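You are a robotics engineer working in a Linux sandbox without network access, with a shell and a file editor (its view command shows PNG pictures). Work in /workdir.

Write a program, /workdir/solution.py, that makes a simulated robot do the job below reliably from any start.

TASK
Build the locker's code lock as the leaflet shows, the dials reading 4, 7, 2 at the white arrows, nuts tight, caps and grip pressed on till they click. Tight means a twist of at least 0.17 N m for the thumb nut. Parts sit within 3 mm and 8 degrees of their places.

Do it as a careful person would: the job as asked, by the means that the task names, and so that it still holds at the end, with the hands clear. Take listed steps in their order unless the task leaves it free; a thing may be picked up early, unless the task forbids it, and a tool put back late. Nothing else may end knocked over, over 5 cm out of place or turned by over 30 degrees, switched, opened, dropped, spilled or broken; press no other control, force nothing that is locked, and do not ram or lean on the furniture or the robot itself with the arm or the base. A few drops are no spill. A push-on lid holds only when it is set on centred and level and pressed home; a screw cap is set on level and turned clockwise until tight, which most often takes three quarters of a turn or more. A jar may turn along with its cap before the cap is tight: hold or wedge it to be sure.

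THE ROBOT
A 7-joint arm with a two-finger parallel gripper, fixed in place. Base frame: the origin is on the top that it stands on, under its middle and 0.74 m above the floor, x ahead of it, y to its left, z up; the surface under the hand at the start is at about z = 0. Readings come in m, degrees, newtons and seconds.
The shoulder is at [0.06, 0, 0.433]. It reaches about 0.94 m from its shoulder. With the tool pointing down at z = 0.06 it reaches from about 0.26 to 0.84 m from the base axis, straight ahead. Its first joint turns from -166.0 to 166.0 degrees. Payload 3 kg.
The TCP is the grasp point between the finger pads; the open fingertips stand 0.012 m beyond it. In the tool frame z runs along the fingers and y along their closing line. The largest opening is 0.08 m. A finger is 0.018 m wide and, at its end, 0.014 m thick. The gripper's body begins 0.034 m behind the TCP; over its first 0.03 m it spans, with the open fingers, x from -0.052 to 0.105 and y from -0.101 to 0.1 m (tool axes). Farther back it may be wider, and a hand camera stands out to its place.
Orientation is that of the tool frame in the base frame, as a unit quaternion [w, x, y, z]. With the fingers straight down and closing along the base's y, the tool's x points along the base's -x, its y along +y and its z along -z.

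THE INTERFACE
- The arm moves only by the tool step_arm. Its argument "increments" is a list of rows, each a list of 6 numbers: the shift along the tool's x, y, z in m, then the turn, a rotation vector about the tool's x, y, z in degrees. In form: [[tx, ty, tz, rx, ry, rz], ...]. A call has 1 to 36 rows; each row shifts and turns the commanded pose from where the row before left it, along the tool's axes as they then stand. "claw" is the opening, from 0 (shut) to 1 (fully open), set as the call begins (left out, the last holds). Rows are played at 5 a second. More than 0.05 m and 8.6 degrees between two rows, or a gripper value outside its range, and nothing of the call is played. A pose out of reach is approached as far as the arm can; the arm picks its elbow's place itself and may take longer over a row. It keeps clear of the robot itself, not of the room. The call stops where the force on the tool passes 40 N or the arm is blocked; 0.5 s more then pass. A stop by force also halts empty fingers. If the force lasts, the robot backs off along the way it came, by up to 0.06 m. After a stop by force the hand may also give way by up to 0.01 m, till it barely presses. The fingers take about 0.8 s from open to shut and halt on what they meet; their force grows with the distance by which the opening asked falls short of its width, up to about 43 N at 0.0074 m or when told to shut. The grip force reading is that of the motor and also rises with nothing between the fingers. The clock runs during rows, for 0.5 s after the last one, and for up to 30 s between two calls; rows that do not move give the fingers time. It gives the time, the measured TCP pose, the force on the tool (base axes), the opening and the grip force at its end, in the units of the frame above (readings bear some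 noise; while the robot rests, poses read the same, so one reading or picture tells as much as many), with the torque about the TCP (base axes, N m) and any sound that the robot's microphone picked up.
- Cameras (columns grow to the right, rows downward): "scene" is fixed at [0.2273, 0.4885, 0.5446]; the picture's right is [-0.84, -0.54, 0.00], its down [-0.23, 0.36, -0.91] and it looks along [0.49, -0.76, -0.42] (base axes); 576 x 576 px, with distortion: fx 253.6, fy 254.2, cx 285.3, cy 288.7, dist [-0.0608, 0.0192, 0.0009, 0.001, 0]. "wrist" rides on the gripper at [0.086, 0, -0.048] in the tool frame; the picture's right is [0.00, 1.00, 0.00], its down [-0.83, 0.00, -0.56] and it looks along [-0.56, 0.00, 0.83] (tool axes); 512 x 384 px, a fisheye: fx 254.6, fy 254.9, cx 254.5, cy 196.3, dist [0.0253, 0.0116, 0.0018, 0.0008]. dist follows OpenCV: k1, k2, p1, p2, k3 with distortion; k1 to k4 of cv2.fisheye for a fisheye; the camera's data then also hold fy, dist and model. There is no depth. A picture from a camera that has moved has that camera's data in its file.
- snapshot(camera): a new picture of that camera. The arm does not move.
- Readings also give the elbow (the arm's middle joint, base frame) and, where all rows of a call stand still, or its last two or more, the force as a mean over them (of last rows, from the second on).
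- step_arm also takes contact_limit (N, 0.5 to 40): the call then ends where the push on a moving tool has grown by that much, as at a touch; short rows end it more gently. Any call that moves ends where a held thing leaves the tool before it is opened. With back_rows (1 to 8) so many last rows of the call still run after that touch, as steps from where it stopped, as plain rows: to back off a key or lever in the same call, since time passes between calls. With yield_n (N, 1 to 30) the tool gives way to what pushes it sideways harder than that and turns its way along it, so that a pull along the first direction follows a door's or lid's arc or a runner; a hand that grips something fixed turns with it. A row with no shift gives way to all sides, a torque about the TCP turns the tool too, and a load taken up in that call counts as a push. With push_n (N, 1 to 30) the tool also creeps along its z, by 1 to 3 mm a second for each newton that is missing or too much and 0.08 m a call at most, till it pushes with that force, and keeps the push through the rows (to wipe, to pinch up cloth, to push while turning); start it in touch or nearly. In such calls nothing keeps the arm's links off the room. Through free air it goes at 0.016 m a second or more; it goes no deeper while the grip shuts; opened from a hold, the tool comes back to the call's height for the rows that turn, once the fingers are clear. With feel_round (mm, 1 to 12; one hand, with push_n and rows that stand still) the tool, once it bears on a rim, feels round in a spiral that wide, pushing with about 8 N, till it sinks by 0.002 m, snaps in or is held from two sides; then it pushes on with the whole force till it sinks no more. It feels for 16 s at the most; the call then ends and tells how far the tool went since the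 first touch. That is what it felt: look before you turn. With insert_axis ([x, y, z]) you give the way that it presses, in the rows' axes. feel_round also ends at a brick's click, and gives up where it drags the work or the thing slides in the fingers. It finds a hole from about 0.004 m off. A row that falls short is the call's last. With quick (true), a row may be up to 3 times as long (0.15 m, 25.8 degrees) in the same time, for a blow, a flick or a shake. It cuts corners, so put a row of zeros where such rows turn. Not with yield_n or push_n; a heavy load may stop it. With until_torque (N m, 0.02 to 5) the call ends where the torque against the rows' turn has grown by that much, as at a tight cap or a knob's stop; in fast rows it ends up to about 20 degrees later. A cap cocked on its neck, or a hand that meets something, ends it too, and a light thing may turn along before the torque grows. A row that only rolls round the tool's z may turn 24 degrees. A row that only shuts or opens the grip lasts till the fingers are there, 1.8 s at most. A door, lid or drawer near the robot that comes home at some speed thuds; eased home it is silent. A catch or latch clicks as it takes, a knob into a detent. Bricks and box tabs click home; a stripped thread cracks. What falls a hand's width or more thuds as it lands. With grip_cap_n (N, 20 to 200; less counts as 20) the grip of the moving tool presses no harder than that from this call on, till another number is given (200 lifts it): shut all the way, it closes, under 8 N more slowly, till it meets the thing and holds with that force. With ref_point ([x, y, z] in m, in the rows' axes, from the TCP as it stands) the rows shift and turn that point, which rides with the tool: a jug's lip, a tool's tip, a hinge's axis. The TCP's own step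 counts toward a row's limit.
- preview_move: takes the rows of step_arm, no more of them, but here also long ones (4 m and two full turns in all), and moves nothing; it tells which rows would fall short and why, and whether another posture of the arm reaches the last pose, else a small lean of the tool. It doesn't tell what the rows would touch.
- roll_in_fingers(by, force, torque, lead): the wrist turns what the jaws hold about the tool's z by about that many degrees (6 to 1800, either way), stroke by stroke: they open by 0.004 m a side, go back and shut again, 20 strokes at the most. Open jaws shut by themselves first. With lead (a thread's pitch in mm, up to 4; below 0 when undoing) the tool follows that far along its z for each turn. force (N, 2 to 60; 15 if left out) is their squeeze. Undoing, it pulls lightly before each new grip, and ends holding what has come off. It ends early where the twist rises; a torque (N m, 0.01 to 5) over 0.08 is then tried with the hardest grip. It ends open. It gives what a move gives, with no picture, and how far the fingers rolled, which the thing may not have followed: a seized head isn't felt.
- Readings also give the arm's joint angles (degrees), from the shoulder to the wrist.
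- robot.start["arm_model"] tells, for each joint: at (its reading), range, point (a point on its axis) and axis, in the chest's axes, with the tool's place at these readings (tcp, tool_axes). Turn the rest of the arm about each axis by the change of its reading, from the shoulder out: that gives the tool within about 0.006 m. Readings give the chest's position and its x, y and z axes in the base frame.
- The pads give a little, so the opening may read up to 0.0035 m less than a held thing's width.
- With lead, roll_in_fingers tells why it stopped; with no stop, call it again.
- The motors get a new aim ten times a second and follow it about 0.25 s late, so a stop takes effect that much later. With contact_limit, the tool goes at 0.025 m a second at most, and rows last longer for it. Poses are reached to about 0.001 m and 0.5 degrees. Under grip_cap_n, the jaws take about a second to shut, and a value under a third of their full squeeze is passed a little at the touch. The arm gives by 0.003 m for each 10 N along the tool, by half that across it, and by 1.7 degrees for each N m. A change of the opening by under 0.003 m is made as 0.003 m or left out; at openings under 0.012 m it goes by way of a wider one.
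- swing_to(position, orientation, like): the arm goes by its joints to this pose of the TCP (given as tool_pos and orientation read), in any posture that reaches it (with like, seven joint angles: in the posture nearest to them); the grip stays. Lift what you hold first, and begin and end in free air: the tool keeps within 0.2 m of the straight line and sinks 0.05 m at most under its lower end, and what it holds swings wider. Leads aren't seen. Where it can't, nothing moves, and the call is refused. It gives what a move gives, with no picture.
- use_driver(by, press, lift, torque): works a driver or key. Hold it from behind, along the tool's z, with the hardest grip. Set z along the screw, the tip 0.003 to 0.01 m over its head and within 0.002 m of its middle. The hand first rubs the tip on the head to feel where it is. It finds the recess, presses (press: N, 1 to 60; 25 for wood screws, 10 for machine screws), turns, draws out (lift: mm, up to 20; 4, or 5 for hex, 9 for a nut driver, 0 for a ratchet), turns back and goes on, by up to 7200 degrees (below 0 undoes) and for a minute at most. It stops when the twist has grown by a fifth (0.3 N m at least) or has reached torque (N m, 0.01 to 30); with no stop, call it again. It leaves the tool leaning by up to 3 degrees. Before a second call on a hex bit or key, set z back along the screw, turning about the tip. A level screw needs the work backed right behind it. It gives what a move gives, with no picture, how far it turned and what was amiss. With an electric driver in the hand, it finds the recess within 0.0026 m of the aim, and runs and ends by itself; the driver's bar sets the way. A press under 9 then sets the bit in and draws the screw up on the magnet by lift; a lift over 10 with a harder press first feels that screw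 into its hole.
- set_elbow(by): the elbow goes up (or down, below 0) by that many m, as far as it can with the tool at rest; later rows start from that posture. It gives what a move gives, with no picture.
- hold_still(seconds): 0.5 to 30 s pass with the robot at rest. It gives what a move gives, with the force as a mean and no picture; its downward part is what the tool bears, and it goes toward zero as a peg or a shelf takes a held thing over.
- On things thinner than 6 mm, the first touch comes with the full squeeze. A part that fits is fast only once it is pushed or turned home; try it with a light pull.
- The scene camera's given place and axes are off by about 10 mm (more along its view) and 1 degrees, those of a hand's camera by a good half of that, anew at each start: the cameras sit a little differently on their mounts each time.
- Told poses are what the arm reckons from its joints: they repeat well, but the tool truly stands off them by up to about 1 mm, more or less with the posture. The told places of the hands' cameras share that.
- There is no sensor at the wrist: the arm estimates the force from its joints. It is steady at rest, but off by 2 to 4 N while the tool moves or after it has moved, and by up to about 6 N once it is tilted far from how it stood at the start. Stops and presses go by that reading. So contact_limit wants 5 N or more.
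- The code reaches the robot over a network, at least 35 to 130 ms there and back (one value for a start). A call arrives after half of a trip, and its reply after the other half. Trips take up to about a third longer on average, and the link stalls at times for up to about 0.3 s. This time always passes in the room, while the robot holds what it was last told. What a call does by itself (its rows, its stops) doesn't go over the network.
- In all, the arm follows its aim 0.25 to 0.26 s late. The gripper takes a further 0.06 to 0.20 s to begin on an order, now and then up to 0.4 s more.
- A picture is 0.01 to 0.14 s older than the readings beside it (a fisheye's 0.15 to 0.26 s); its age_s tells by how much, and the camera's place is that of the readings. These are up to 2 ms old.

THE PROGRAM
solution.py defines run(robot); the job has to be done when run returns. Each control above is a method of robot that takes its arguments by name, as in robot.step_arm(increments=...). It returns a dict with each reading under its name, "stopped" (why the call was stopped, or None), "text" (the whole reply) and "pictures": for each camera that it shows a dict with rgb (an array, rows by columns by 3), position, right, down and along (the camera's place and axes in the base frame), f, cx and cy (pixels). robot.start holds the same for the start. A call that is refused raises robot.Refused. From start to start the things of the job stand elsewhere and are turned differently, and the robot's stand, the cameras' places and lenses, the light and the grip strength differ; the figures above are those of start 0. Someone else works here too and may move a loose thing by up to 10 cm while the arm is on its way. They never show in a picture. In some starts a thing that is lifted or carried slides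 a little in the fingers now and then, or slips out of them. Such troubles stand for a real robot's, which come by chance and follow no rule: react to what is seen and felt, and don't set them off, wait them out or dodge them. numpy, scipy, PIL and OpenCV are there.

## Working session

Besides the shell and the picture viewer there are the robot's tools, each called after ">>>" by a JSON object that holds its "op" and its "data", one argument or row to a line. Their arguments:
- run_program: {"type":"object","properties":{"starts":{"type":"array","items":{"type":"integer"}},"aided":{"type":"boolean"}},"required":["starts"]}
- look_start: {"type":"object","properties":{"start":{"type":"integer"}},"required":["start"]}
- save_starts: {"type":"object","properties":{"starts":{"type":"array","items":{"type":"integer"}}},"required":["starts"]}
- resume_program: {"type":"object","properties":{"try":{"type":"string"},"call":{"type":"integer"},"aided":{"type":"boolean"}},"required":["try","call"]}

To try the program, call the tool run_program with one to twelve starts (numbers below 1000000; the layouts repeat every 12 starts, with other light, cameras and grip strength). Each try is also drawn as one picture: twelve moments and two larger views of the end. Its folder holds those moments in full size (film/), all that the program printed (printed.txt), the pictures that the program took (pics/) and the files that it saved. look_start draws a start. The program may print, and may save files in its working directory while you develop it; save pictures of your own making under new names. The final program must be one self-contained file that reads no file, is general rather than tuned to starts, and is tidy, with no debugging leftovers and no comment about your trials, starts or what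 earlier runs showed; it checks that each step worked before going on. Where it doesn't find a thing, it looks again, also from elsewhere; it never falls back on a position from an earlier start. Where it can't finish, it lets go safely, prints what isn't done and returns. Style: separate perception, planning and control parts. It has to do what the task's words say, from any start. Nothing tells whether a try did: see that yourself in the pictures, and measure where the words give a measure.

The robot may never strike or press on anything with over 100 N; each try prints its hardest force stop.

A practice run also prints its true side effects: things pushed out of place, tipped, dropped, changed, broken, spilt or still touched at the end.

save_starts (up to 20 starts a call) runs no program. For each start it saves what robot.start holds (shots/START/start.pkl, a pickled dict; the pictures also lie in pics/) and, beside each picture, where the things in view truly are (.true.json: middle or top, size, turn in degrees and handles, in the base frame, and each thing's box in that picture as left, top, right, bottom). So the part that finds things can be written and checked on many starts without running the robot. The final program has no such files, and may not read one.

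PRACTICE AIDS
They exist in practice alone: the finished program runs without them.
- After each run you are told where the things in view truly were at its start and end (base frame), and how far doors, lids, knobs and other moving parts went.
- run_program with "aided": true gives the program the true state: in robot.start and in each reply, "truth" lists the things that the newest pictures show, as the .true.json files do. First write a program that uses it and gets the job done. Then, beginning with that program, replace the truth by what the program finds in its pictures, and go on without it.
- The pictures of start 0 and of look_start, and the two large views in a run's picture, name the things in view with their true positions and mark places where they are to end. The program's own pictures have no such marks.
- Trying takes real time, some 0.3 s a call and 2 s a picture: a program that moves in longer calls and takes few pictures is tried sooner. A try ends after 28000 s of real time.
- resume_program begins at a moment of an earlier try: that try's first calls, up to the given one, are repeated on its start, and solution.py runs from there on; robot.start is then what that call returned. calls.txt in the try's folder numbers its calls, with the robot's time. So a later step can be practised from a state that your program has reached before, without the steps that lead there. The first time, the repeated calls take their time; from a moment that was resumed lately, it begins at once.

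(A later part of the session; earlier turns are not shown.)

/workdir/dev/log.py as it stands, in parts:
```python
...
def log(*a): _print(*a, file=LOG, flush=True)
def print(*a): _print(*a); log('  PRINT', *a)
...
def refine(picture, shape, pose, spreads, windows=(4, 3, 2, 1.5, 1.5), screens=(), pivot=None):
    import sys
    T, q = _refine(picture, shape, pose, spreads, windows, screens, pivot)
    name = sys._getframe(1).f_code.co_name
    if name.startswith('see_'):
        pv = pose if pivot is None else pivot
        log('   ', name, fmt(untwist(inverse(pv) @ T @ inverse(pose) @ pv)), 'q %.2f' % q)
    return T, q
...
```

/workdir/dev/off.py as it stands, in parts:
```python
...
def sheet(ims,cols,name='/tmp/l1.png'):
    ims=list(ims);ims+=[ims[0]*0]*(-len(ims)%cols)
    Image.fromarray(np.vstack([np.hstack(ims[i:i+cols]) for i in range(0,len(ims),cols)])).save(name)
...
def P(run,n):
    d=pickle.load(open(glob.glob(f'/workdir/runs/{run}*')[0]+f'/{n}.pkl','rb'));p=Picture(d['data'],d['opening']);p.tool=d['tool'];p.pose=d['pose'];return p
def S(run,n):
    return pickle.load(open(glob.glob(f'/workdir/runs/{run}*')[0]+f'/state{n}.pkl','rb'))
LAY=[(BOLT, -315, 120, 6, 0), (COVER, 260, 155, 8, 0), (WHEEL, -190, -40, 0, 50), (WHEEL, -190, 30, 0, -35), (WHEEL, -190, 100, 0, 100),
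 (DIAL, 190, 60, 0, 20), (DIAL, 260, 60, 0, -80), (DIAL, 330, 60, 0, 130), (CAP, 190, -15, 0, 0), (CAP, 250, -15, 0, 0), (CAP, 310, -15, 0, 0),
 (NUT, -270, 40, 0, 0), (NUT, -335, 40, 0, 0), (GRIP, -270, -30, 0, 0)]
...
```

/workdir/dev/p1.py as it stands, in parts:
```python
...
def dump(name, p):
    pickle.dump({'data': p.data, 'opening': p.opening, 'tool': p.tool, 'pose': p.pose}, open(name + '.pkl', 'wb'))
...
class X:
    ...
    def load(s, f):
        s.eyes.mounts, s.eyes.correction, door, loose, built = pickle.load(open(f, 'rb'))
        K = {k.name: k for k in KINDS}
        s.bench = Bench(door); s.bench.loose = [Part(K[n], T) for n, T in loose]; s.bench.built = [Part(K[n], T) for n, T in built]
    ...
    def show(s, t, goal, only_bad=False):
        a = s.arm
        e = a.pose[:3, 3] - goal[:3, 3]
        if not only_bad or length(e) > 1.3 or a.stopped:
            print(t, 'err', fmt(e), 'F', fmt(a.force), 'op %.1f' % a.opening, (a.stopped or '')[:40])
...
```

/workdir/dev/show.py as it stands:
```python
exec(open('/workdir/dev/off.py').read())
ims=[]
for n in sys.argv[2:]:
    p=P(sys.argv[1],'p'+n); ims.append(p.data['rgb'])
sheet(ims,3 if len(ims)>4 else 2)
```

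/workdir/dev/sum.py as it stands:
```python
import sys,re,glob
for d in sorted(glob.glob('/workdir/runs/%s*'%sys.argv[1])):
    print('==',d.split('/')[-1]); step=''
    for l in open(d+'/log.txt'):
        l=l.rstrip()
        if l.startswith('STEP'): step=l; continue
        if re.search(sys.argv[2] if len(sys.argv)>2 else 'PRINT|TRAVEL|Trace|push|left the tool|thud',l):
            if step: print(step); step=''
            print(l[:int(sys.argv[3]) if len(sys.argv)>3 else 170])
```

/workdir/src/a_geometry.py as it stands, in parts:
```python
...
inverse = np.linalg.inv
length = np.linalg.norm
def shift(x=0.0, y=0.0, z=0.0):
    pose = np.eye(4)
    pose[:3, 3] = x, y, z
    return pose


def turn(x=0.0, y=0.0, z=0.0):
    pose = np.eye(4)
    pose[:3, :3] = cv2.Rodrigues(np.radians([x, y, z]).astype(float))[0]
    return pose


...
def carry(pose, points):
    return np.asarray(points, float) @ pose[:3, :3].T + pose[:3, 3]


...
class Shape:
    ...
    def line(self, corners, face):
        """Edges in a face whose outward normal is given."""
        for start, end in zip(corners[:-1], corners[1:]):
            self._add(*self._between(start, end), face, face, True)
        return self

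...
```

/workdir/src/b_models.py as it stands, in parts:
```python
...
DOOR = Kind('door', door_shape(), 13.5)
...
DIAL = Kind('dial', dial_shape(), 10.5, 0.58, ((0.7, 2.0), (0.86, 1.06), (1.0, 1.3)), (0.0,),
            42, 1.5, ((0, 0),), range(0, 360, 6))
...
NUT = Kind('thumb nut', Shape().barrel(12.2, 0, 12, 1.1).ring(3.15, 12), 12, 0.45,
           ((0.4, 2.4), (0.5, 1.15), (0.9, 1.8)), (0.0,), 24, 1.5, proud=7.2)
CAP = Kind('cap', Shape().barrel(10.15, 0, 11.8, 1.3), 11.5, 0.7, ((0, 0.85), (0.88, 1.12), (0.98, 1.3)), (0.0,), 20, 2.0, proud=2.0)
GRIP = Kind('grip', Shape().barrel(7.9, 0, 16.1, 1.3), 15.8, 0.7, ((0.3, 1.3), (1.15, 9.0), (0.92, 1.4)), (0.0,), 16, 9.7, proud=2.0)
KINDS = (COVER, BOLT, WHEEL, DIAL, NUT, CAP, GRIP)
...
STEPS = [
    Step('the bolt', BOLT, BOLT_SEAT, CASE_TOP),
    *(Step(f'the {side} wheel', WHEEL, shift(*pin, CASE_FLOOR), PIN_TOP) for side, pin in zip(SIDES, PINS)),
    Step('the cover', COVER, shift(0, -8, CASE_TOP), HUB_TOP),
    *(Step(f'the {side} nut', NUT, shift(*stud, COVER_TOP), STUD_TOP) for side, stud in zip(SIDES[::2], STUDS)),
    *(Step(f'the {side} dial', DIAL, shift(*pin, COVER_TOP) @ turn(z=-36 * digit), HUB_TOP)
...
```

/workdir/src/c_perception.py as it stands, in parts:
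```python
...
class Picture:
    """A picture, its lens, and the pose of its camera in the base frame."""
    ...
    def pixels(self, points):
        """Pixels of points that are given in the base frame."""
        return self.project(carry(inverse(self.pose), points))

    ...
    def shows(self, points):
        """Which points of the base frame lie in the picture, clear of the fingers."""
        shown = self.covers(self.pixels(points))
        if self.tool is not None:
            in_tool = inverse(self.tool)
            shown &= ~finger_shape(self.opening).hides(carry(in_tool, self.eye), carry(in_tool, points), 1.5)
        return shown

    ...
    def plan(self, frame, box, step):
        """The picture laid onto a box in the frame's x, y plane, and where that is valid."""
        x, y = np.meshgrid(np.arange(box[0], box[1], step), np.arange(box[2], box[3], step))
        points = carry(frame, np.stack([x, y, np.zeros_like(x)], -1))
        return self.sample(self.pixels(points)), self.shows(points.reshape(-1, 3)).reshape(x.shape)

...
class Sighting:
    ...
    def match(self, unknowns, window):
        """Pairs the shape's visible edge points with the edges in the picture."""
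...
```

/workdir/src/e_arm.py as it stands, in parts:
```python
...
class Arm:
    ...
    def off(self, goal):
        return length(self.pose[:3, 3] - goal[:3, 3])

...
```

>>> {"op": "run_program", "data": {
  "starts": [28,30,31,32,35,37]
}}

```text
start 28: the program ran to its end; ended at 1733 s after 633 calls; force stops 0; side effects: none; picture: runs/023_start28/film.png
truly, at the start (base frame, m): small locker door middle [0.273, 0.442, 0.042], turned -91.0 degrees; lock bolt middle [0.398, 0.755, 0.035], turned -91.0 degrees; lock cover middle [0.423, 0.179, 0.024], turned -91.0 degrees; notched wheel middle [0.236, 0.632, 0.029], turned -41.0 degrees; number dial middle [0.33, 0.251, 0.018], turned -71.0 degrees; notched wheel middle [0.306, 0.631, 0.029], turned -126.0 degrees; number dial middle [0.329, 0.181, 0.018], turned -171.0 degrees; notched wheel middle [0.376, 0.63, 0.029], turned 9.0 degrees; number dial middle [0.328, 0.111, 0.018], turned 39.0 degrees; dial cap middle [0.255, 0.252, 0.019], turned -91.0 degrees; dial cap middle [0.255, 0.192, 0.019], turned -91.0 degrees; dial cap middle [0.254, 0.132, 0.019], turned -91.0 degrees; thumb nut middle [0.317, 0.711, 0.019], turned -91.0 degrees; thumb nut middle [0.318, 0.776, 0.019], turned -91.0 degrees; bolt grip middle [0.247, 0.712, 0.021], turned -91.0 degrees; code lock leaflet middle [0.59, 0.45, 0.133], turned -90.0 degrees
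truly, at the end (base frame, m): small locker door middle [0.252, 0.44, 0.042], turned -97.0 degrees; lock bolt middle [0.218, 0.443, 0.046], turned -98.0 degrees; lock cover middle [0.244, 0.441, 0.046], turned -97.0 degrees; notched wheel middle [0.255, 0.44, 0.046], turned -96.0 degrees; number dial middle [0.421, 0.328, 0.018], turned -1.0 degrees; notched wheel middle [0.261, 0.489, 0.046], turned -97.0 degrees; number dial middle [0.329, 0.181, 0.018], turned -171.0 degrees; notched wheel middle [0.248, 0.39, 0.046], turned -88.0 degrees; number dial middle [0.328, 0.111, 0.018], turned 39.0 degrees; dial cap middle [0.339, 0.25, 0.019], turned -86.0 degrees; thumb nut middle [0.257, 0.536, 0.056], turned -165.0 degrees; bolt grip middle [0.186, 0.631, 0.021], turned -94.0 degrees; cream work board middle [0.303, 0.441, 0.01], turned -91.0 degrees; code lock leaflet middle [0.59, 0.45, 0.133], turned -90.0 degrees
the right nut: the door is not where it was
the right nut: there is no place to look from
the right nut: there is no place to look from
GAVE UP the right nut
the left dial: the door is not where it was
the left dial: the door is not where it was
the left dial: the door is not where it was
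GAVE UP the left dial
the middle dial: the door is not where it was
the middle dial: the door is not where it was
the middle dial: the door is not where it was
GAVE UP the middle dial
the right dial: the door is not where it was
the right dial: the door is not where it was
the right dial: the door is not where it was
GAVE UP the right dial
the left cap: the door is not where it was
the left cap: the door is not where it was
the left cap: the door is not where it was
GAVE UP the left cap
the middle cap: the door is not where it was
the middle cap: the door is not where it was
the middle cap: the door is not where it was
GAVE UP the middle cap
the right cap: the door is not where it was
the right cap: the door is not where it was
the right cap: the door is not where it was
GAVE UP the right cap
the grip: the door is not where it was
the grip: the door is not where it was
the grip: the door is not where it was
GAVE UP the grip

start 30: the program ran to its end; ended at 1134 s after 437 calls; force stops 1, the hardest at 40 N; side effects: none; picture: runs/023_start30/film.png
truly, at the start (base frame, m): small locker door middle [0.373, -0.269, 0.042], turned -178.0 degrees; lock bolt middle [0.692, -0.378, 0.035], turned -178.0 degrees; lock cover middle [0.119, -0.433, 0.024], turned -178.0 degrees; notched wheel middle [0.561, -0.222, 0.029], turned -128.0 degrees; number dial middle [0.185, -0.336, 0.018], turned -158.0 degrees; notched wheel middle [0.564, -0.292, 0.029], turned 147.0 degrees; number dial middle [0.115, -0.339, 0.018], turned 102.0 degrees; notched wheel middle [0.567, -0.362, 0.029], turned -78.0 degrees; number dial middle [0.045, -0.342, 0.018], turned -48.0 degrees; dial cap middle [0.182, -0.261, 0.019], turned -178.0 degrees; dial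 cap middle [0.122, -0.264, 0.019], turned -178.0 degrees; dial cap middle [0.062, -0.266, 0.019], turned -178.0 degrees; thumb nut middle [0.644, -0.299, 0.019], turned -178.0 degrees; thumb nut middle [0.709, -0.296, 0.019], turned -178.0 degrees; bolt grip middle [0.641, -0.229, 0.021], turned -178.0 degrees; cream work board middle [0.374, -0.299, 0.01], turned -178.0 degrees
truly, at the end (base frame, m): small locker door middle [0.372, -0.269, 0.042], turned -178.0 degrees; lock bolt middle [0.371, -0.235, 0.046], turned -178.0 degrees; lock cover middle [0.372, -0.261, 0.046], turned -178.0 degrees; number dial middle [0.422, -0.27, 0.056], turned 37.0 degrees; notched wheel middle [0.422, -0.27, 0.046], turned -179.0 degrees; number dial middle [0.372, -0.271, 0.056], turned -75.0 degrees; number dial middle [0.322, -0.273, 0.056], turned 110.0 degrees; dial cap middle [0.422, -0.27, 0.07], turned -178.0 degrees; dial cap middle [0.372, -0.271, 0.069], turned -178.0 degrees; dial cap middle [0.322, -0.273, 0.069], turned -163.0 degrees; thumb nut middle [0.468, -0.259, 0.056], turned 121.0 degrees; thumb nut middle [0.276, -0.266, 0.056], turned 80.0 degrees; bolt grip middle [0.346, -0.244, 0.061], turned -178.0 degrees; cream work board middle [0.374, -0.299, 0.01], turned -178.0 degrees; code lock leaflet middle [0.45, -0.59, 0.133], turned 180.0 degrees
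the bolt: the bolt has been moved
the bolt: the bolt has been moved
UNCONFIRMED the left cap

start 31: the program ran to its end; ended at 222 s after 109 calls; force stops 0; side effects: cl wheel0 is still touched; picture: runs/023_start31/film.png
truly, at the start (base frame, m): small locker door middle [0.552, 0.143, 0.042], turned -3.0 degrees; lock bolt middle [0.243, 0.279, 0.035], turned -3.0 degrees; lock cover middle [0.819, 0.285, 0.024], turned -3.0 degrees; notched wheel middle [0.36, 0.112, 0.029], turned 47.0 degrees; number dial middle [0.745, 0.194, 0.018], turned 17.0 degrees; notched wheel middle [0.364, 0.182, 0.029], turned -38.0 degrees; number dial middle [0.815, 0.191, 0.018], turned -83.0 degrees; notched wheel middle [0.367, 0.252, 0.029], turned 97.0 degrees; number dial middle [0.885, 0.188, 0.018], turned 127.0 degrees; dial cap middle [0.741, 0.119, 0.019], turned -3.0 degrees; dial cap middle [0.801, 0.116, 0.019], turned -3.0 degrees; dial cap middle [0.861, 0.114, 0.019], turned -3.0 degrees; thumb nut middle [0.284, 0.196, 0.019], turned -3.0 degrees; thumb nut middle [0.219, 0.199, 0.019], turned -3.0 degrees; bolt grip middle [0.281, 0.126, 0.021], turned -3.0 degrees
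truly, at the end (base frame, m): small locker door middle [0.552, 0.143, 0.042], turned -3.0 degrees; lock bolt middle [0.551, 0.108, 0.046], turned -3.0 degrees; lock cover middle [0.819, 0.285, 0.024], turned -3.0 degrees; notched wheel middle [0.506, 0.138, 0.108], turned 8.0 degrees; number dial middle [0.745, 0.194, 0.018], turned 17.0 degrees; notched wheel middle [0.503, 0.147, 0.046], turned -4.0 degrees; number dial middle [0.815, 0.191, 0.018], turned -83.0 degrees; notched wheel middle [0.367, 0.252, 0.029], turned 97.0 degrees; number dial middle [0.885, 0.188, 0.018], turned 127.0 degrees; dial cap middle [0.741, 0.119, 0.019], turned -3.0 degrees; dial cap middle [0.801, 0.116, 0.019], turned -3.0 degrees; dial cap middle [0.861, 0.114, 0.019], turned -3.0 degrees; thumb nut middle [0.284, 0.196, 0.019], turned -3.0 degrees; thumb nut middle [0.219, 0.199, 0.019], turned -3.0 degrees; bolt grip middle [0.281, 0.126, 0.021], turned -3.0 degrees; cream work board middle [0.554, 0.173, 0.01], turned -3.0 degrees
the bolt: the bolt has been moved
the middle wheel: the arm fell short
CRASH              like=[bearing, 0, 0, 145, 0, 35, -45])
              ^^^^^^^^^^^^^^^^^^^^^^^^^^^^^^^^^^^^^^
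  File "solution.py", line 1156, in call
    raise Setback(f'the robot refused a move: {refusal}') from refusal
<run_path>.Setback: the robot refused a move: it found no way there; nothing moved

start 32: the program ran to its end; ended at 1163 s after 482 calls; force stops 1, the hardest at 40 N; side effects: cl cap2 is still touched; picture: runs/023_start32/film.png
truly, at the start (base frame, m): small locker door middle [0.559, 0.154, 0.042], turned -177.0 degrees; lock bolt middle [0.88, 0.051, 0.035], turned -177.0 degrees; lock cover middle [0.308, -0.016, 0.024], turned -177.0 degrees; notched wheel middle [0.746, 0.204, 0.029], turned -127.0 degrees; number dial middle [0.372, 0.082, 0.018], turned -157.0 degrees; notched wheel middle [0.75, 0.134, 0.029], turned 148.0 degrees; number dial middle [0.303, 0.078, 0.018], turned 103.0 degrees; notched wheel middle [0.754, 0.065, 0.029], turned -77.0 degrees; number dial middle [0.233, 0.074, 0.018], turned -47.0 degrees; dial cap middle [0.368, 0.157, 0.019], turned -177.0 degrees; dial cap middle [0.308, 0.154, 0.019], turned -177.0 degrees; dial cap middle [0.248, 0.15, 0.019], turned -177.0 degrees; thumb nut middle [0.83, 0.129, 0.019], turned -177.0 degrees; thumb nut middle [0.895, 0.133, 0.019], turned -177.0 degrees; bolt grip middle [0.826, 0.199, 0.021], turned -177.0 degrees; cream work board middle [0.56, 0.124, 0.01], turned -177.0 degrees
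truly, at the end (base frame, m): small locker door middle [0.559, 0.153, 0.042], turned -177.0 degrees; lock bolt middle [0.556, 0.189, 0.046], turned -178.0 degrees; lock cover middle [0.557, 0.161, 0.046], turned -177.0 degrees; number dial middle [0.609, 0.155, 0.056], turned 48.0 degrees; number dial middle [0.559, 0.152, 0.056], turned -69.0 degrees; notched wheel middle [0.51, 0.148, 0.046], turned -167.0 degrees; number dial middle [0.51, 0.149, 0.056], turned 121.0 degrees; dial cap middle [0.609, 0.154, 0.069], turned -162.0 degrees; dial cap middle [0.559, 0.151, 0.069], turned -177.0 degrees; dial cap middle [0.249, 0.15, 0.202], turned -177.0 degrees; thumb nut middle [0.654, 0.166, 0.056], turned 115.0 degrees; thumb nut middle [0.463, 0.155, 0.056], turned -8.0 degrees; bolt grip middle [0.827, 0.199, 0.021], turned -177.0 degrees; cream work board middle [0.561, 0.124, 0.01], turned -177.0 degrees
the right nut: the thumb nut is no longer where it was seen
UNCONFIRMED the left dial
UNCONFIRMED the right dial
the right cap: the robot refused a move: it found no way there; nothing moved
CRASH              like=[bearing, 0, 0, 145, 0, 35, -45])
              ^^^^^^^^^^^^^^^^^^^^^^^^^^^^^^^^^^^^^^
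  File "solution.py", line 1156, in call
    raise Setback(f'the robot refused a move: {refusal}') from refusal
<run_path>.Setback: the robot refused a move: it found no way there; nothing moved

start 35: the program ran to its end; ended at 838 s after 261 calls; force stops 0; side effects: cl dial2 is still touched; picture: runs/023_start35/film.png
truly, at the start (base frame, m): small locker door middle [0.26, 0.42, 0.042], turned -90.0 degrees; lock bolt middle [0.381, 0.735, 0.035], turned -90.0 degrees; lock cover middle [0.414, 0.16, 0.024], turned -90.0 degrees; notched wheel middle [0.22, 0.61, 0.029], turned -40.0 degrees; number dial middle [0.32, 0.23, 0.018], turned -70.0 degrees; notched wheel middle [0.29, 0.609, 0.029], turned -125.0 degrees; number dial middle [0.32, 0.16, 0.018], turned -170.0 degrees; notched wheel middle [0.36, 0.61, 0.029], turned 10.0 degrees; number dial middle [0.32, 0.09, 0.018], turned 40.0 degrees; dial cap middle [0.245, 0.23, 0.019], turned -90.0 degrees; dial cap middle [0.245, 0.17, 0.019], turned -90.0 degrees; dial cap middle [0.245, 0.11, 0.019], turned -90.0 degrees; thumb nut middle [0.3, 0.69, 0.019], turned -90.0 degrees; thumb nut middle [0.3, 0.755, 0.019], turned -90.0 degrees; bolt grip middle [0.23, 0.69, 0.021], turned -90.0 degrees; code lock leaflet middle [0.576, 0.464, 0.133], turned -93.0 degrees
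truly, at the end (base frame, m): small locker door middle [0.26, 0.42, 0.042], turned -90.0 degrees; lock bolt middle [0.224, 0.419, 0.046], turned -90.0 degrees; lock cover middle [0.252, 0.419, 0.046], turned -90.0 degrees; notched wheel middle [0.262, 0.42, 0.046], turned -88.0 degrees; number dial middle [0.262, 0.47, 0.056], turned 126.0 degrees; notched wheel middle [0.262, 0.47, 0.046], turned -90.0 degrees; number dial middle [0.313, 0.305, 0.032], turned 79.0 degrees; notched wheel middle [0.262, 0.369, 0.046], turned -91.0 degrees; number dial middle [0.319, 0.09, 0.202], turned 40.0 degrees; dial cap middle [0.245, 0.23, 0.019], turned -90.0 degrees; dial cap middle [0.245, 0.17, 0.019], turned -90.0 degrees; dial cap middle [0.245, 0.11, 0.019], turned -90.0 degrees; thumb nut middle [0.253, 0.516, 0.056], turned -133.0 degrees; thumb nut middle [0.253, 0.324, 0.056], turned -180.0 degrees; bolt grip middle [0.23, 0.69, 0.021], turned -90.0 degrees; cream work board middle [0.29, 0.42, 0.01], turned -90.0 degrees
the middle dial: stopped in row 16: the held thing left the tool; the commanded pose is now the measured one
the middle dial: the robot refused a move: it found no way there; nothing moved
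CRASH              like=[bearing, 0, 0, 145, 0, 35, -45])
              ^^^^^^^^^^^^^^^^^^^^^^^^^^^^^^^^^^^^^^
  File "solution.py", line 1156, in call
    raise Setback(f'the robot refused a move: {refusal}') from refusal
<run_path>.Setback: the robot refused a move: it found no way there; nothing moved

start 37: the program ran to its end; ended at 649 s after 229 calls; force stops 0; side effects: cl dial2 is still touched; picture: runs/023_start37/film.png
truly, at the start (base frame, m): small locker door middle [0.553, 0.183, 0.042], turned 176.0 degrees; lock bolt middle [0.859, 0.041, 0.035], turned 176.0 degrees; lock cover middle [0.284, 0.047, 0.024], turned 176.0 degrees; notched wheel middle [0.746, 0.21, 0.029], turned -134.0 degrees; number dial middle [0.36, 0.136, 0.018], turned -164.0 degrees; notched wheel middle [0.741, 0.14, 0.029], turned 141.0 degrees; number dial middle [0.29, 0.141, 0.018], turned 96.0 degrees; notched wheel middle [0.736, 0.071, 0.029], turned -84.0 degrees; number dial middle [0.22, 0.146, 0.018], turned -54.0 degrees; dial cap middle [0.365, 0.211, 0.019], turned 176.0 degrees; dial cap middle [0.305, 0.215, 0.019], turned 176.0 degrees; dial cap middle [0.245, 0.219, 0.019], turned 176.0 degrees; thumb nut middle [0.82, 0.125, 0.019], turned 176.0 degrees; thumb nut middle [0.885, 0.121, 0.019], turned 176.0 degrees; bolt grip middle [0.825, 0.195, 0.021], turned 176.0 degrees
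truly, at the end (base frame, m): small locker door middle [0.554, 0.183, 0.042], turned 176.0 degrees; lock bolt middle [0.556, 0.218, 0.046], turned 175.0 degrees; lock cover middle [0.554, 0.191, 0.046], turned 177.0 degrees; number dial middle [0.604, 0.178, 0.056], turned 31.0 degrees; number dial middle [0.554, 0.181, 0.056], turned -76.0 degrees; notched wheel middle [0.503, 0.184, 0.046], turned 176.0 degrees; number dial middle [0.22, 0.144, 0.199], turned -53.0 degrees; dial cap middle [0.365, 0.211, 0.019], turned 176.0 degrees; dial cap middle [0.305, 0.215, 0.019], turned 176.0 degrees; dial cap middle [0.245, 0.219, 0.019], turned 176.0 degrees; thumb nut middle [0.65, 0.183, 0.056], turned 104.0 degrees; thumb nut middle [0.943, 0.098, 0.019], turned 170.0 degrees; cream work board middle [0.551, 0.153, 0.01], turned 176.0 degrees
the right nut: the thumb nut has been moved
the right nut: the thumb nut is no longer where it was seen
the right nut: the thumb nut lies where it cannot be taken
GAVE UP the right nut
the right dial: the robot refused a move: it found no way there; nothing moved
CRASH              like=[bearing, 0, 0, 145, 0, 35, -45])
              ^^^^^^^^^^^^^^^^^^^^^^^^^^^^^^^^^^^^^^
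  File "solution.py", line 1156, in call
    raise Setback(f'the robot refused a move: {refusal}') from refusal
<run_path>.Setback: the robot refused a move: it found no way there; nothing moved
```

```bash
cd /workdir
python dev/sum.py 023_start31 'PRINT|TRAVEL|fit grasp' 700; python dev/sum.py 023_start32 'TRAVEL' 700;  python dev/sum.py 023_start35 'TRAVEL' 500; python dev/sum.py 023_start37 'TRAVEL' 300; sed -n '/STEP 6/,/STEP 7/p' runs/023_start28/log.txt | cut -c1-200 | head -40
```

```text
== 023_start31
STEP 0 the bolt call~25 t 66.5
    fit grasp 1.6 1.2 -5.6 -0.0 -0.0 0.1 q 0.54
  PRINT the bolt: the bolt has been moved
STEP 0 the bolt call~34 t 95.5
    fit grasp 0.2 -0.6 -0.5 0.0 0.0 -0.0 q 0.78
STEP 1 the left wheel call~59 t 140.7
    fit grasp 0.6 0.0 -0.6 -0.0 0.0 -0.0 q 0.78
STEP 2 the middle wheel call~93 t 195.5
    fit grasp -0.3 0.1 -0.1 -0.0 -0.0 -0.0 q 0.75
    TRAVEL the arm fell short from 361.7 113.1 39.9 h138(rel 118) lean 0 [-145.9, -39.6, 157.3, 152.9, -55.3, -17.3, -67.7] to 553.7 145.8 114.5 h87(rel 71) lean 0 at 507.1 138.7 109.4 h99(rel 82) lean 0 time: 219.2 | tool_pos: [0.5071, 0.1387, 0.1094] | orientation: [-0.003, 0.761, -0.649, 0.002] | wrist_force: [0.3, -1.6, -0.9] | torque: [0.1, -0.1, -0.15] | opening: 0.0135 | gripper_force: 41.9 | joint angles: [-151.2, -45.8, 163.0, 104.4, -157.2, -32.8, 78.3] | elbow: [0.3183, 0.1139, 0.597] | out of reach, approached as far as the arm can: row 1 (row 1: joint 3, 6 at its end (1 is at the shoulder); short by 0.022 m and 5.0 degrees) | joints allow a turn about the tool's z of: [40.0, -29
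  PRINT the middle wheel: the arm fell short
  PRINT CRASH              like=[bearing, 0, 0, 145, 0, 35, -45])
== 023_start32
== 023_start35
STEP 8 the middle dial call~234 t 783.3
    TRAVEL stopped in row 16: the held thing left the tool; the commanded pose is now the measured one from 319.7 159.9 27.0 h214(rel 182) lean 0 [39.4, 40.4, -11.6, 158.6, -22.5, -19.9, -162.1] to 261.3 419.3 89.4 h42(rel -22) lean 0 at 304.5 330.4 92.0 h100(rel 46) lean 0 time: 809.9 | tool_pos: [0.3045, 0.3304, 0.092] | orientation: [-0.001, 0.764, -0.645, -0.002] | wrist_force: [-1.0, -0.7, 1.1] | torque: [0.14, -0.09, -0.02] | opening: 0.0 | gripper_force: 18.4 | joint angles: [67.8, 27.9, 
== 023_start37
STEP 6 the right nut call~161 t 479.7
  pic 37 inspect
  pic 38 grasp
    fit grasp -0.3 -0.2 1.3 0.0 -0.0 0.0 q 0.66
    sink 6.0 err 0.0 -0.4 -0.8 F 0.2 2.1 2.2 
    sink 6.0 err 0.3 0.2 3.4 F 1.6 1.8 1.4 stop
  pic 39 inspect
  pic 40 grasp
    fit grasp -0.7 -0.3 0.8 0.0 -0.0 0.0 q 0.73
    sink 6.0 err -0.5 0.3 -0.5 F 1.1 0.6 1.2 
  pic 41 aim
    held 0.3 0.0 13.0 change -0.5 0.1 -0.4 -0.0 -0.0 0.0 q 0.82
    see_door -0.5 0.0 -0.1 -0.0 -0.0 -0.1 q 0.92
    sink 6.0 err 0.0 0.0 10.0 F 0.1 0.7 -1.7 stop
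    !! t747 the grip shut on nothing [] op 0.0 at 264.1 344.2 74.8
    !! t751 the jaws are shut, and hold nothing [] op 0.0 at 263.9 344.1 63.2
    !! t754 the jaws are shut, and hold nothing [] op 0.0 at 264.1 344.3 63.5
    !! t757 the jaws are shut, and hold nothing [] op 0.0 at 264.3 344.5 63.7
  pic 42 see_seated
    see_door -0.1 -0.5 -0.0 -0.0 -0.0 0.2 q 0.13
  SETBACK the door is not where it was
  PRINT the right nut: the door is not where it was
STEP 6 the right nut call~213 t 775.9
  pic 43 survey
  pic 44 survey
  pic 45 survey
  pic 46 survey
  pic 47 survey
  pic 48 survey
  SETBACK there is no place to look from
  PRINT the right nut: there is no place to look from
STEP 6 the right nut call~229 t 863.2
  pic 49 survey
  pic 50 survey
    gone ['dial(190 59 -0)'] new ['dial(182 61 -0)']
  pic 51 survey
    gone [] new ['bolt(-124 3 6)']
  pic 52 survey
  pic 53 survey
    gone ['bolt(-124 3 6)'] new []
```

```bash
cd /workdir && sed -n '/STEP 0/,/STEP 1/p' runs/023_start30/log.txt | cut -c1-150 | head -24;  sed -n '/STEP 10/,$p' runs/023_start30/log.txt | cut -c1-170 | grep -v "fit grasp\|^  pic" | head -70
```

```text
STEP 0 the bolt call~25 t 74.0
  pic 12 inspect
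    gone ['bolt(-315 121 6)'] new ['bolt(-315 122 -0)']
  pic 13 grasp
    fit grasp -0.3 0.0 -2.6 -0.0 -0.0 0.1 q 0.47
  SETBACK the bolt has been moved
  PRINT the bolt: the bolt has been moved
STEP 0 the bolt call~30 t 100.4
  pic 14 inspect
  pic 15 grasp
    fit grasp -0.1 -0.3 -2.2 0.0 -0.0 0.1 q 0.35
  SETBACK the bolt has been moved
  PRINT the bolt: the bolt has been moved
STEP 0 the bolt call~35 t 113.6
  pic 16 inspect
    gone ['bolt(-315 122 -0)'] new ['bolt(-314 122 6)']
  pic 17 grasp
    fit grasp -0.6 -0.0 0.5 -0.0 0.0 -0.4 q 0.81
    sink 6.0 err -0.8 -0.2 0.1 F 1.0 -0.1 1.8 
  pic 18 aim
    held 15.3 21.9 25.6 change 0.0 -0.1 -0.0 -0.1 0.0 0.5 q 0.77
    see_door -0.1 0.4 0.1 0.0 0.0 -0.0 q 0.88
    sink 6.0 err -0.8 -0.5 15.3 F -0.2 0.3 -1.5 stop
    sink 12.0 err 0.9 0.1 2.5 F -2.3 2.8 7.1 
STEP 10 the left cap call~327 t 953.2
    sink 6.0 err 0.2 0.4 0.1 F -0.8 -1.3 1.9 
    held 0.3 -0.0 14.1 change -0.6 0.0 -0.4 -0.0 0.3 0.0 q 0.89
    see_door 0.3 0.4 0.0 -0.0 0.0 0.0 q 0.92
    sink 6.0 err 0.8 0.1 4.6 F -0.2 -0.8 2.0 stop
    !! t986 stopped in row 3: the force on the tool changed by as much as was asked; the commanded pose now lies on the row's line, as far along as the tool got ['heard: 
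    sink 6.0 err 0.1 0.2 5.2 F -0.5 -0.2 4.7 stop
    push 30.0 {} 0.2 -0.1 -0.3 F -7.5 4.8 29.7
    see_door 0.0 0.1 -0.0 -0.0 -0.0 -0.0 q 0.95
    fit <genexpr> -0.2 0.2 2.3 -0.0 -0.0 -0.0 q 0.84
    fit <genexpr> -0.2 0.2 1.3 -0.0 -0.0 -0.0 q 0.84
    fit <genexpr> -0.2 0.2 0.4 -0.0 -0.0 -0.0 q 0.84
    see_door 0.0 -0.3 0.2 -0.0 -0.0 0.1 q 0.91
    fit <genexpr> 0.1 0.0 2.1 0.0 0.0 0.0 q 0.83
    fit <genexpr> 0.1 0.0 1.1 0.0 0.0 0.0 q 0.83
    fit <genexpr> 0.1 0.0 0.1 0.0 0.0 0.0 q 0.83
    see_door 0.1 0.2 -0.1 -0.0 -0.0 -0.1 q 0.92
    fit <genexpr> -0.1 0.3 2.5 -0.0 -0.0 -0.0 q 0.83
    fit <genexpr> -0.1 0.3 1.5 -0.0 -0.0 -0.0 q 0.83
    fit <genexpr> -0.1 0.3 0.6 -0.0 -0.0 0.0 q 0.82
  PRINT UNCONFIRMED the left cap
STEP 11 the middle cap call~358 t 1005.4
    sink 6.0 err 0.2 -0.5 -0.7 F -2.0 0.7 1.4 
    held -0.0 0.0 13.3 change -0.2 -0.0 -0.7 -0.0 0.1 -0.0 q 0.67
    see_door -0.2 -0.0 -0.1 -0.0 0.0 0.0 q 0.95
    sink 6.0 err 0.2 0.2 5.1 F -1.5 0.2 1.3 stop
    sink 6.0 err 0.2 -0.1 5.4 F -0.6 -0.6 2.0 stop
    !! t1040 None ['heard: snap'] op 0.0 at 372.0 -271.6 87.5
    push 30.0 {} -0.1 -0.2 -1.6 F -6.7 5.4 30.5
    see_door 0.1 -0.0 -0.0 0.0 -0.0 -0.0 q 0.97
    fit <genexpr> -0.0 0.1 1.4 -0.0 -0.0 0.0 q 0.90
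    fit <genexpr> -0.0 0.1 0.5 -0.0 -0.0 0.0 q 0.90
    fit <genexpr> 0.0 0.1 -0.5 -0.0 0.0 0.0 q 0.91
STEP 12 the right cap call~381 t 1042.9
    sink 6.0 err -0.6 -0.7 -0.4 F -0.4 0.3 1.6 
    held -0.6 -0.0 13.6 change -0.5 -0.0 -0.3 -0.0 0.0 0.0 q 0.89
    see_door 0.0 0.1 0.0 -0.0 0.0 -0.0 q 0.95
    sink 6.0 err 0.4 0.0 11.5 F -0.7 1.0 3.2 stop
    sink 12.0 err 0.7 0.1 4.9 F -1.5 1.5 3.9 stop
    sink 6.0 err 0.3 0.1 5.5 F -1.5 0.2 0.8 stop
    !! t1078 None ['heard: snap'] op 0.0 at 322.3 -273.0 87.6
    push 30.0 {} 0.2 0.1 -1.7 F -4.3 6.1 30.9
    see_door -0.1 -0.0 0.2 -0.0 0.0 0.0 q 0.97
    fit <genexpr> -0.1 0.0 1.5 -0.0 -0.0 0.0 q 0.86
    fit <genexpr> -0.0 0.0 0.5 -0.0 -0.0 0.0 q 0.86
    fit <genexpr> -0.0 0.0 -0.4 -0.0 -0.0 0.0 q 0.86
STEP 13 the grip call~405 t 1081.1
    sink 6.0 err 0.1 0.4 -0.1 F -0.3 -1.0 2.6 
    held 0.1 -0.0 21.7 change 0.1 0.0 -1.1 -0.0 -0.1 -0.0 q 0.93
    see_door -0.4 0.1 -0.1 -0.0 0.0 -0.0 q 0.96
    sink 6.0 err 0.1 -0.2 13.0 F -0.7 -0.2 2.8 stop
    sink 12.0 err 0.1 -0.1 12.9 F -0.8 -0.5 1.7 stop
    sink 6.0 err 0.5 -0.3 4.2 F -0.8 0.8 1.6 stop
    sink 6.0 err -0.6 -0.2 5.9 F -1.4 0.3 3.2 stop
    !! t1123 None ['heard: snap'] op 0.0 at 345.9 -244.5 82.2
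    push 30.0 {} 0.2 -0.3 -1.3 F -7.7 4.8 31.1
    !! t1124 stopped in row 2: the force on the tool passed its limit at 40 N (the readings are from after the stop); the commanded pose is now the measured one [] op 0.0
    see_door 0.1 0.3 -0.1 -0.0 0.0 -0.0 q 0.97
    fit <genexpr> -0.0 0.4 1.5 -0.0 0.0 -0.0 q 0.91
    fit <genexpr> -0.0 0.4 0.5 -0.0 0.0 -0.0 q 0.91
    fit <genexpr> -0.0 0.4 -0.5 -0.0 0.0 -0.0 q 0.91
    see_door 0.1 -0.4 0.0 0.0 -0.0 0.1 q 0.93
    fit <genexpr> 0.3 0.3 1.1 -0.0 0.0 -0.0 q 0.85
    fit <genexpr> 0.3 0.3 0.2 -0.0 0.0 -0.0 q 0.85
    fit <genexpr> 0.3 0.3 -0.8 -0.0 0.0 -0.0 q 0.85
```

```bash
cd /workdir && sed -n '/STEP 1 /,/STEP 5/p;/STEP 7/,/STEP 10/p' runs/023_start32/log.txt | cut -c1-150 | grep -v "fit grasp\|^  pic\|see_door" | head -100
```

```text
STEP 1 the left wheel call~46 t 113.3
    orient 1.3 -0.6 -0.0 -0.0 0.0 -39.0
    sink 6.0 err 0.1 0.2 0.2 F 0.7 0.5 1.4 
    held 0.4 0.0 28.3 change 0.0 0.0 0.2 -0.0 -0.0 0.0 q 0.59
    sink 6.0 err -0.0 -0.1 10.0 F 0.7 -0.4 2.7 stop
    sink 12.0 err -0.0 -0.1 9.8 F -0.4 -1.1 0.3 stop
    sink 6.0 err -0.2 -0.3 9.7 F 1.2 -0.6 1.4 stop
    sink 6.0 err -0.1 0.1 2.0 F 0.4 -1.4 0.9 stop
    fit <genexpr> -0.6 -0.7 -0.1 -0.0 0.0 0.0 q 0.72
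    orient 0.0 -0.0 -0.0 -0.0 0.0 3.0
STEP 2 the middle wheel call~68 t 152.9
    orient 0.4 -0.3 -0.0 0.0 -0.0 48.0
    sink 6.0 err 0.5 -0.2 0.0 F 1.5 0.1 1.8 
    held -0.5 0.1 28.0 change -0.0 -0.0 -0.0 0.0 -0.0 0.0 q 0.62
    sink 6.0 err -0.3 0.6 24.4 F -1.0 -0.6 0.0 stop
    sink 12.0 err -0.2 0.2 1.8 F 0.2 -1.1 3.6 stop
    fit <genexpr> -0.5 -0.4 -0.1 -0.0 0.0 0.0 q 0.70
    orient 0.0 0.0 -0.0 -0.0 0.0 3.0
STEP 3 the right wheel call~86 t 186.1
    orient -0.2 -0.1 -0.0 0.0 -0.0 99.0
    sink 6.0 err 0.1 -0.1 0.3 F 2.2 0.4 0.3 
    held -0.1 0.0 28.4 change -0.2 -0.1 -0.2 0.0 -0.0 0.0 q 0.60
    sink 6.0 err 0.2 0.2 9.4 F 0.9 -0.4 2.3 stop
    sink 12.0 err 0.3 0.1 9.3 F 0.7 -0.2 1.9 stop
    sink 6.0 err 0.3 0.3 9.3 F 0.5 -1.8 -0.2 stop
    sink 6.0 err -0.3 -0.1 9.2 F 2.3 -2.1 0.7 stop
    !! t222 stopped in row 3: the force on the tool passed its limit at 40 N (the readings are from after the stop); the commanded pose is now the mea
    sink 6.0 err -0.2 -0.3 9.3 F -0.5 -0.2 1.0 stop
    sink 6.0 err 0.0 0.5 1.4 F -0.5 -0.4 1.1 stop
    fit <genexpr> -0.2 -0.3 0.3 -0.0 -0.0 0.0 q 0.77
    orient -0.1 -0.2 0.0 -0.0 0.0 2.0
STEP 4 the cover call~114 t 233.0
    gone [] new ['thumb nut(142 300 -0)']
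    sink 6.0 err -0.1 0.2 -0.1 F 2.6 -0.6 1.3 
    held 20.1 -0.1 12.7 change 0.2 -0.0 0.1 0.0 -0.2 -0.0 q 0.81
    sink 6.0 err 0.6 0.7 2.5 F 0.7 -0.6 2.6 stop
    fit <genexpr> -0.8 -0.7 0.2 -0.0 0.0 -0.1 q 0.82
STEP 5 the left nut call~131 t 269.4
STEP 7 the left dial call~220 t 751.8
    orient -0.0 -0.0 -0.0 0.0 -0.0 20.0
    sink 6.0 err -0.2 0.5 -0.5 F 1.2 -2.3 1.4 
    held -0.1 -0.0 13.3 change 1.5 -0.0 -0.7 0.0 -0.8 0.1 q 0.69
    sink 6.0 err 1.0 0.1 15.9 F 2.9 -2.0 -0.7 stop
    sink 12.0 err 0.3 0.1 4.1 F 1.0 -2.8 10.1 
    sink 6.0 err 0.7 0.2 4.2 F 2.2 -1.2 2.7 stop
    sink 6.0 err 0.3 -0.3 4.1 F 2.1 -1.1 2.0 stop
    sink 6.0 err 0.8 0.2 4.2 F 2.2 -1.3 0.6 stop
    sink 6.0 err 0.3 0.2 4.1 F 2.9 -1.0 0.7 stop
    sink 6.0 err 1.5 0.1 4.1 F 3.7 -2.6 1.9 stop
    sink 6.0 err -0.4 -0.4 3.8 F 1.0 0.1 -0.4 stop
    sink 6.0 err 0.1 0.7 3.8 F 1.2 -0.7 1.6 stop
    sink 6.0 err 0.3 -0.3 3.7 F 2.3 -3.3 2.0 stop
    !! t809 stopped in row 12: it sank and bears again, or is held from two sides; the commanded pose is now the measured one [] op 39.5 at 610.3 155.
    push 12.0 {'feel_round': 4} 2.8 1.7 -1.3 F 1.3 -4.2 0.3
    fit <genexpr> 1.0 -0.0 0.5 -0.0 0.0 -0.0 q 0.69
    orient 0.1 0.0 0.0 -0.0 0.0 10.0
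    fit <genexpr> 1.0 0.3 0.4 -0.0 -0.0 -0.0 q 0.69
    orient -0.0 -0.0 0.0 -0.0 -0.0 10.0
    fit <genexpr> 1.0 0.1 0.4 -0.0 0.0 -0.0 q 0.70
    orient 0.0 -0.0 0.0 -0.0 0.0 10.0
  PRINT UNCONFIRMED the left dial
STEP 8 the middle dial call~268 t 836.0
    orient 0.0 0.0 -0.0 -0.0 0.0 -80.0
    sink 6.0 err -0.2 0.4 0.1 F 1.9 -0.6 0.7 
    held 0.2 -0.0 13.8 change -0.1 -0.1 -0.1 -0.0 -0.0 -0.1 q 0.54
    sink 6.0 err 0.6 -0.3 15.7 F 2.3 -2.4 0.9 stop
    sink 12.0 err 0.9 -0.2 15.7 F 0.2 -0.6 1.4 stop
    sink 6.0 err -0.3 0.2 15.7 F 3.5 -0.7 0.0 stop
    sink 6.0 err 0.4 -0.8 4.0 F 2.4 -0.1 0.6 stop
    sink 12.0 err 0.2 0.6 3.9 F 2.0 -0.1 2.4 stop
    sink 6.0 err 0.3 0.1 3.8 F 1.3 -1.5 1.7 stop
    sink 6.0 err -0.0 -0.5 3.5 F 3.3 -1.6 1.5 stop
    sink 6.0 err -0.2 -0.5 3.4 F 2.5 -2.3 2.1 stop
    sink 6.0 err 0.2 -0.5 3.5 F 0.5 -0.9 2.1 stop
    sink 6.0 err -0.2 0.1 3.5 F 1.1 -1.1 -0.1 stop
    sink 6.0 err 0.4 0.1 3.4 F 1.4 -0.7 1.3 stop
    sink 6.0 err 0.1 0.1 3.3 F 1.2 -2.3 2.0 stop
    sink 6.0 err 0.2 0.4 3.3 F 0.7 -1.3 1.0 stop
    !! t903 stopped in row 12: it sank and bears again, or is held from two sides; the commanded pose is now the measured one [] op 41.0 at 558.1 150.
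    push 12.0 {'feel_round': 4} -0.4 -0.9 -1.1 F 1.7 -1.6 0.1
    fit <genexpr> 0.7 -0.7 0.5 0.0 0.0 0.0 q 0.83
    orient -0.0 -0.0 0.0 0.0 0.0 0.0
STEP 9 the right dial call~315 t 911.7
    orient -0.0 -0.0 -0.0 -0.0 -0.0 130.0
    sink 6.0 err 0.0 0.2 -0.4 F 3.0 -1.9 0.9 
    sink 6.0 err 0.4 -0.9 3.4 F 1.3 -1.8 1.2 stop
    orient 0.0 0.0 -0.0 -0.0 -0.0 0.0
    sink 6.0 err -0.4 0.0 0.2 F 2.6 -2.3 2.8 
    held -0.4 -0.0 13.6 change 2.2 -0.1 -0.9 -0.0 0.4 -0.1 q 0.64
    sink 6.0 err 0.2 0.3 16.7 F 0.9 -0.8 1.7 stop
    sink 12.0 err 0.2 0.3 16.5 F 1.5 -3.1 -0.2 stop
    sink 6.0 err -0.0 -0.1 16.1 F 0.3 0.3 0.0 stop
    sink 6.0 err -0.2 -0.6 5.4 F 3.2 -2.3 0.9 stop
    sink 12.0 err 0.1 -0.2 4.4 F 2.0 -2.5 2.8 stop
    sink 6.0 err 0.3 -0.1 4.3 F 1.5 0.0 0.3 stop
    sink 6.0 err -0.3 0.2 4.2 F 1.4 -0.7 0.6 stop
    sink 6.0 err -0.0 -0.2 4.1 F 2.0 -0.7 1.1 stop
    sink 6.0 err -0.3 -0.2 4.0 F 1.0 -1.3 0.0 stop
    sink 6.0 err -0.5 -0.4 4.9 F -2.9 -4.8 1.2 stop
    sink 6.0 err 0.4 0.4 3.9 F 1.8 0.2 0.5 stop
```

```bash
cd /workdir && grep -h "heard" runs/023*/log.txt runs/021*/log.txt | sed 's/stopped in row.*got//' | cut -c1-140; cat > /tmp/prof.py <<'EOF'
exec(open('/workdir/dev/off.py').read())
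import re,os
data={}
def add(name,p,T): data.setdefault(name,[]).append((p,T))
for d in sorted(glob.glob('/workdir/runs/02[13]_*')):
    run=d.split('/')[-1]; step=-1
    for l in open(d+'/log.txt'):
        if l.startswith('STEP'): step=int(l.split()[1])
        if 'SETBACK the door' in l or 'GAVE' in l: break
        m=re.match(r'  pic (\d+) (\w+)',l)
        if not m or step<0 or m[2] not in('see_seated','aim'): continue
        p=P(run,'p'+m[1]); mounts,corr,board,door,loose,built,bat=S(run,step)
        K={k.name:k for k in KINDS}
        scr=[(K[n].shape,T) for n,T in built]+[(STEPS[step].kind.shape,door@STEPS[step].seat)]
        if m[2]=='aim' and step==4: continue
        D,q=refine(p,DOOR.shape,door,(2,2,2,.3,.3,.4),(5,4,3,2,1.5,1.5),scr)
        if q<.8: continue
        done=STEPS[:step+(m[2]=='see_seated')]
        items=[(s.kind.name+' seated',s.kind,D@s.seat) for s in done if s.kind in(NUT,CAP,GRIP) or s.kind is DIAL]
        for n,T in loose:
            loc=inverse(board)@T
            if K[n] is not STEPS[step].kind and not K[n].long and abs(loc[0,3])<275:
                near=min(LAY,key=lambda r:length(np.array(r[1:3])-loc[:2,3]))
                if length(np.array(near[1:3])-loc[:2,3])<4: items.append((n,K[n],D@inverse(door)@board@shift(near[1],near[2],0)@turn(z=near[4])))
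        for name,kind,T in items:
            if length(p.eye-T[:3,3])<230 and p.shows(carry(T,kind.tops)).all(): add(name,p,T)
pickle.dump({k:[(p.data,p.opening,p.tool,p.pose,T) for p,T in v] for k,v in data.items()},open('/tmp/prof.pkl','wb'))
print({k:len(v) for k,v in data.items()})
EOF
time python /tmp/prof.py
```

```text
    !! t986  ['heard: snap'] op 0.0 at 421.9 -269.2 89.0
    !! t1040 None ['heard: snap'] op 0.0 at 372.0 -271.6 87.5
    !! t1078 None ['heard: snap'] op 0.0 at 322.3 -273.0 87.6
    !! t1123 None ['heard: snap'] op 0.0 at 345.9 -244.5 82.2
    !! t1096 None ['heard: snap'] op 0.0 at 610.0 154.5 87.9
    !! t1137 None ['heard: snap'] op 0.0 at 560.4 151.6 88.0
{'dial': 13, 'cap': 29, 'thumb nut seated': 63, 'dial seated': 58, 'cap seated': 21, 'grip seated': 2}
real	0m11.855s
user	0m10.661s
sys	0m0.698s
```

```bash
cd /workdir && cat > /tmp/prof2.py <<'EOF'
exec(open('/workdir/dev/off.py').read())
D=pickle.load(open('/tmp/prof.pkl','rb'))
ims=[]
for name,R in (('dial',21),('dial seated',21),('cap',10),('cap seated',10),('thumb nut seated',12),('grip seated',8)):
    rs=np.arange(R-4,R+2,.1); zs=np.arange(-2,20,.1); M=np.zeros((len(zs),len(rs))); W=M*0+1e-6
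    for data,op,tool,pose,T in D[name]:
        p=Picture(data,op);p.pose=pose;p.tool=tool
        g=np.log(cv2.GaussianBlur(np.float32(data['rgb']),(0,0),.5)+8)
        eye=carry(inverse(T),p.eye)
        for a in np.radians(np.arange(0,360,10)):
            o=np.array([np.cos(a),np.sin(a),0]);t=np.array([-o[1],o[0],0])
            pts=rs[None,:,None]*o+zs[:,None,None]*np.array([0,0,1.])
            uv=p.pixels(carry(T,pts)); mid=pts[len(zs)//2,len(rs)//2]
            d=p.pixels(carry(T,mid+.1*t))-p.pixels(carry(T,mid)); n=np.array([-d[1],d[0]])/length(d)
            def s(u): u=np.float32(u); return cv2.remap(g,u[...,0],u[...,1],cv2.INTER_CUBIC)
            e=length(s(uv+.5*n)-s(uv-.5*n),axis=2); e=e/(e.max()+.1)
            w=np.where(zs[:,None]<5,float((eye-R*o)@o>0),1.)*np.ones_like(e)
            M+=e*w;W+=w
    M/=W
    lo=M[zs<5]; hi=M[zs>=5]
    i,j=np.unravel_index(hi.argmax(),hi.shape); k,l=np.unravel_index(lo.argmax(),lo.shape)
    print(name,'top r %.1f z %.1f'%(rs[j],zs[zs>=5][i]),'bottom r %.1f z %.1f'%(rs[l],zs[k]))
    im=cv2.applyColorMap(np.uint8(255*(M/M.max())**2),cv2.COLORMAP_TURBO)[::-1,:,::-1]
    im=cv2.resize(im,None,fx=4,fy=4,interpolation=cv2.INTER_LINEAR).copy()
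    for z in range(0,20,2): y=int((20-z)*40); cv2.line(im,(0,y),(240,y),(255,255,255),1); cv2.putText(im,str(z),(2,y-2),0,.4,(255,255,255))
    for r in range(R-3,R+2): x=int((r-R+4)*40); cv2.line(im,(x,0),(x,900),(255,255,255),1); cv2.putText(im,str(r),(x,24),0,.4,(255,255,255))
    cv2.putText(im,name,(2,12),0,.45,(255,255,255)); ims.append(im[:,:240])
sheet(ims,6)
EOF
time python /tmp/prof2.py
```

```text
dial top r 21.0 z 11.2 bottom r 17.0 z 4.9
dial seated top r 21.3 z 11.6 bottom r 21.2 z 1.0
cap top r 10.1 z 11.3 bottom r 9.7 z 1.4
cap seated top r 10.2 z 12.0 bottom r 9.9 z 1.1
thumb nut seated top r 12.3 z 12.1 bottom r 12.0 z 1.7
grip seated top r 7.8 z 15.2 bottom r 6.8 z -1.5
real	0m13.009s
user	0m12.794s
sys	0m0.256s
```

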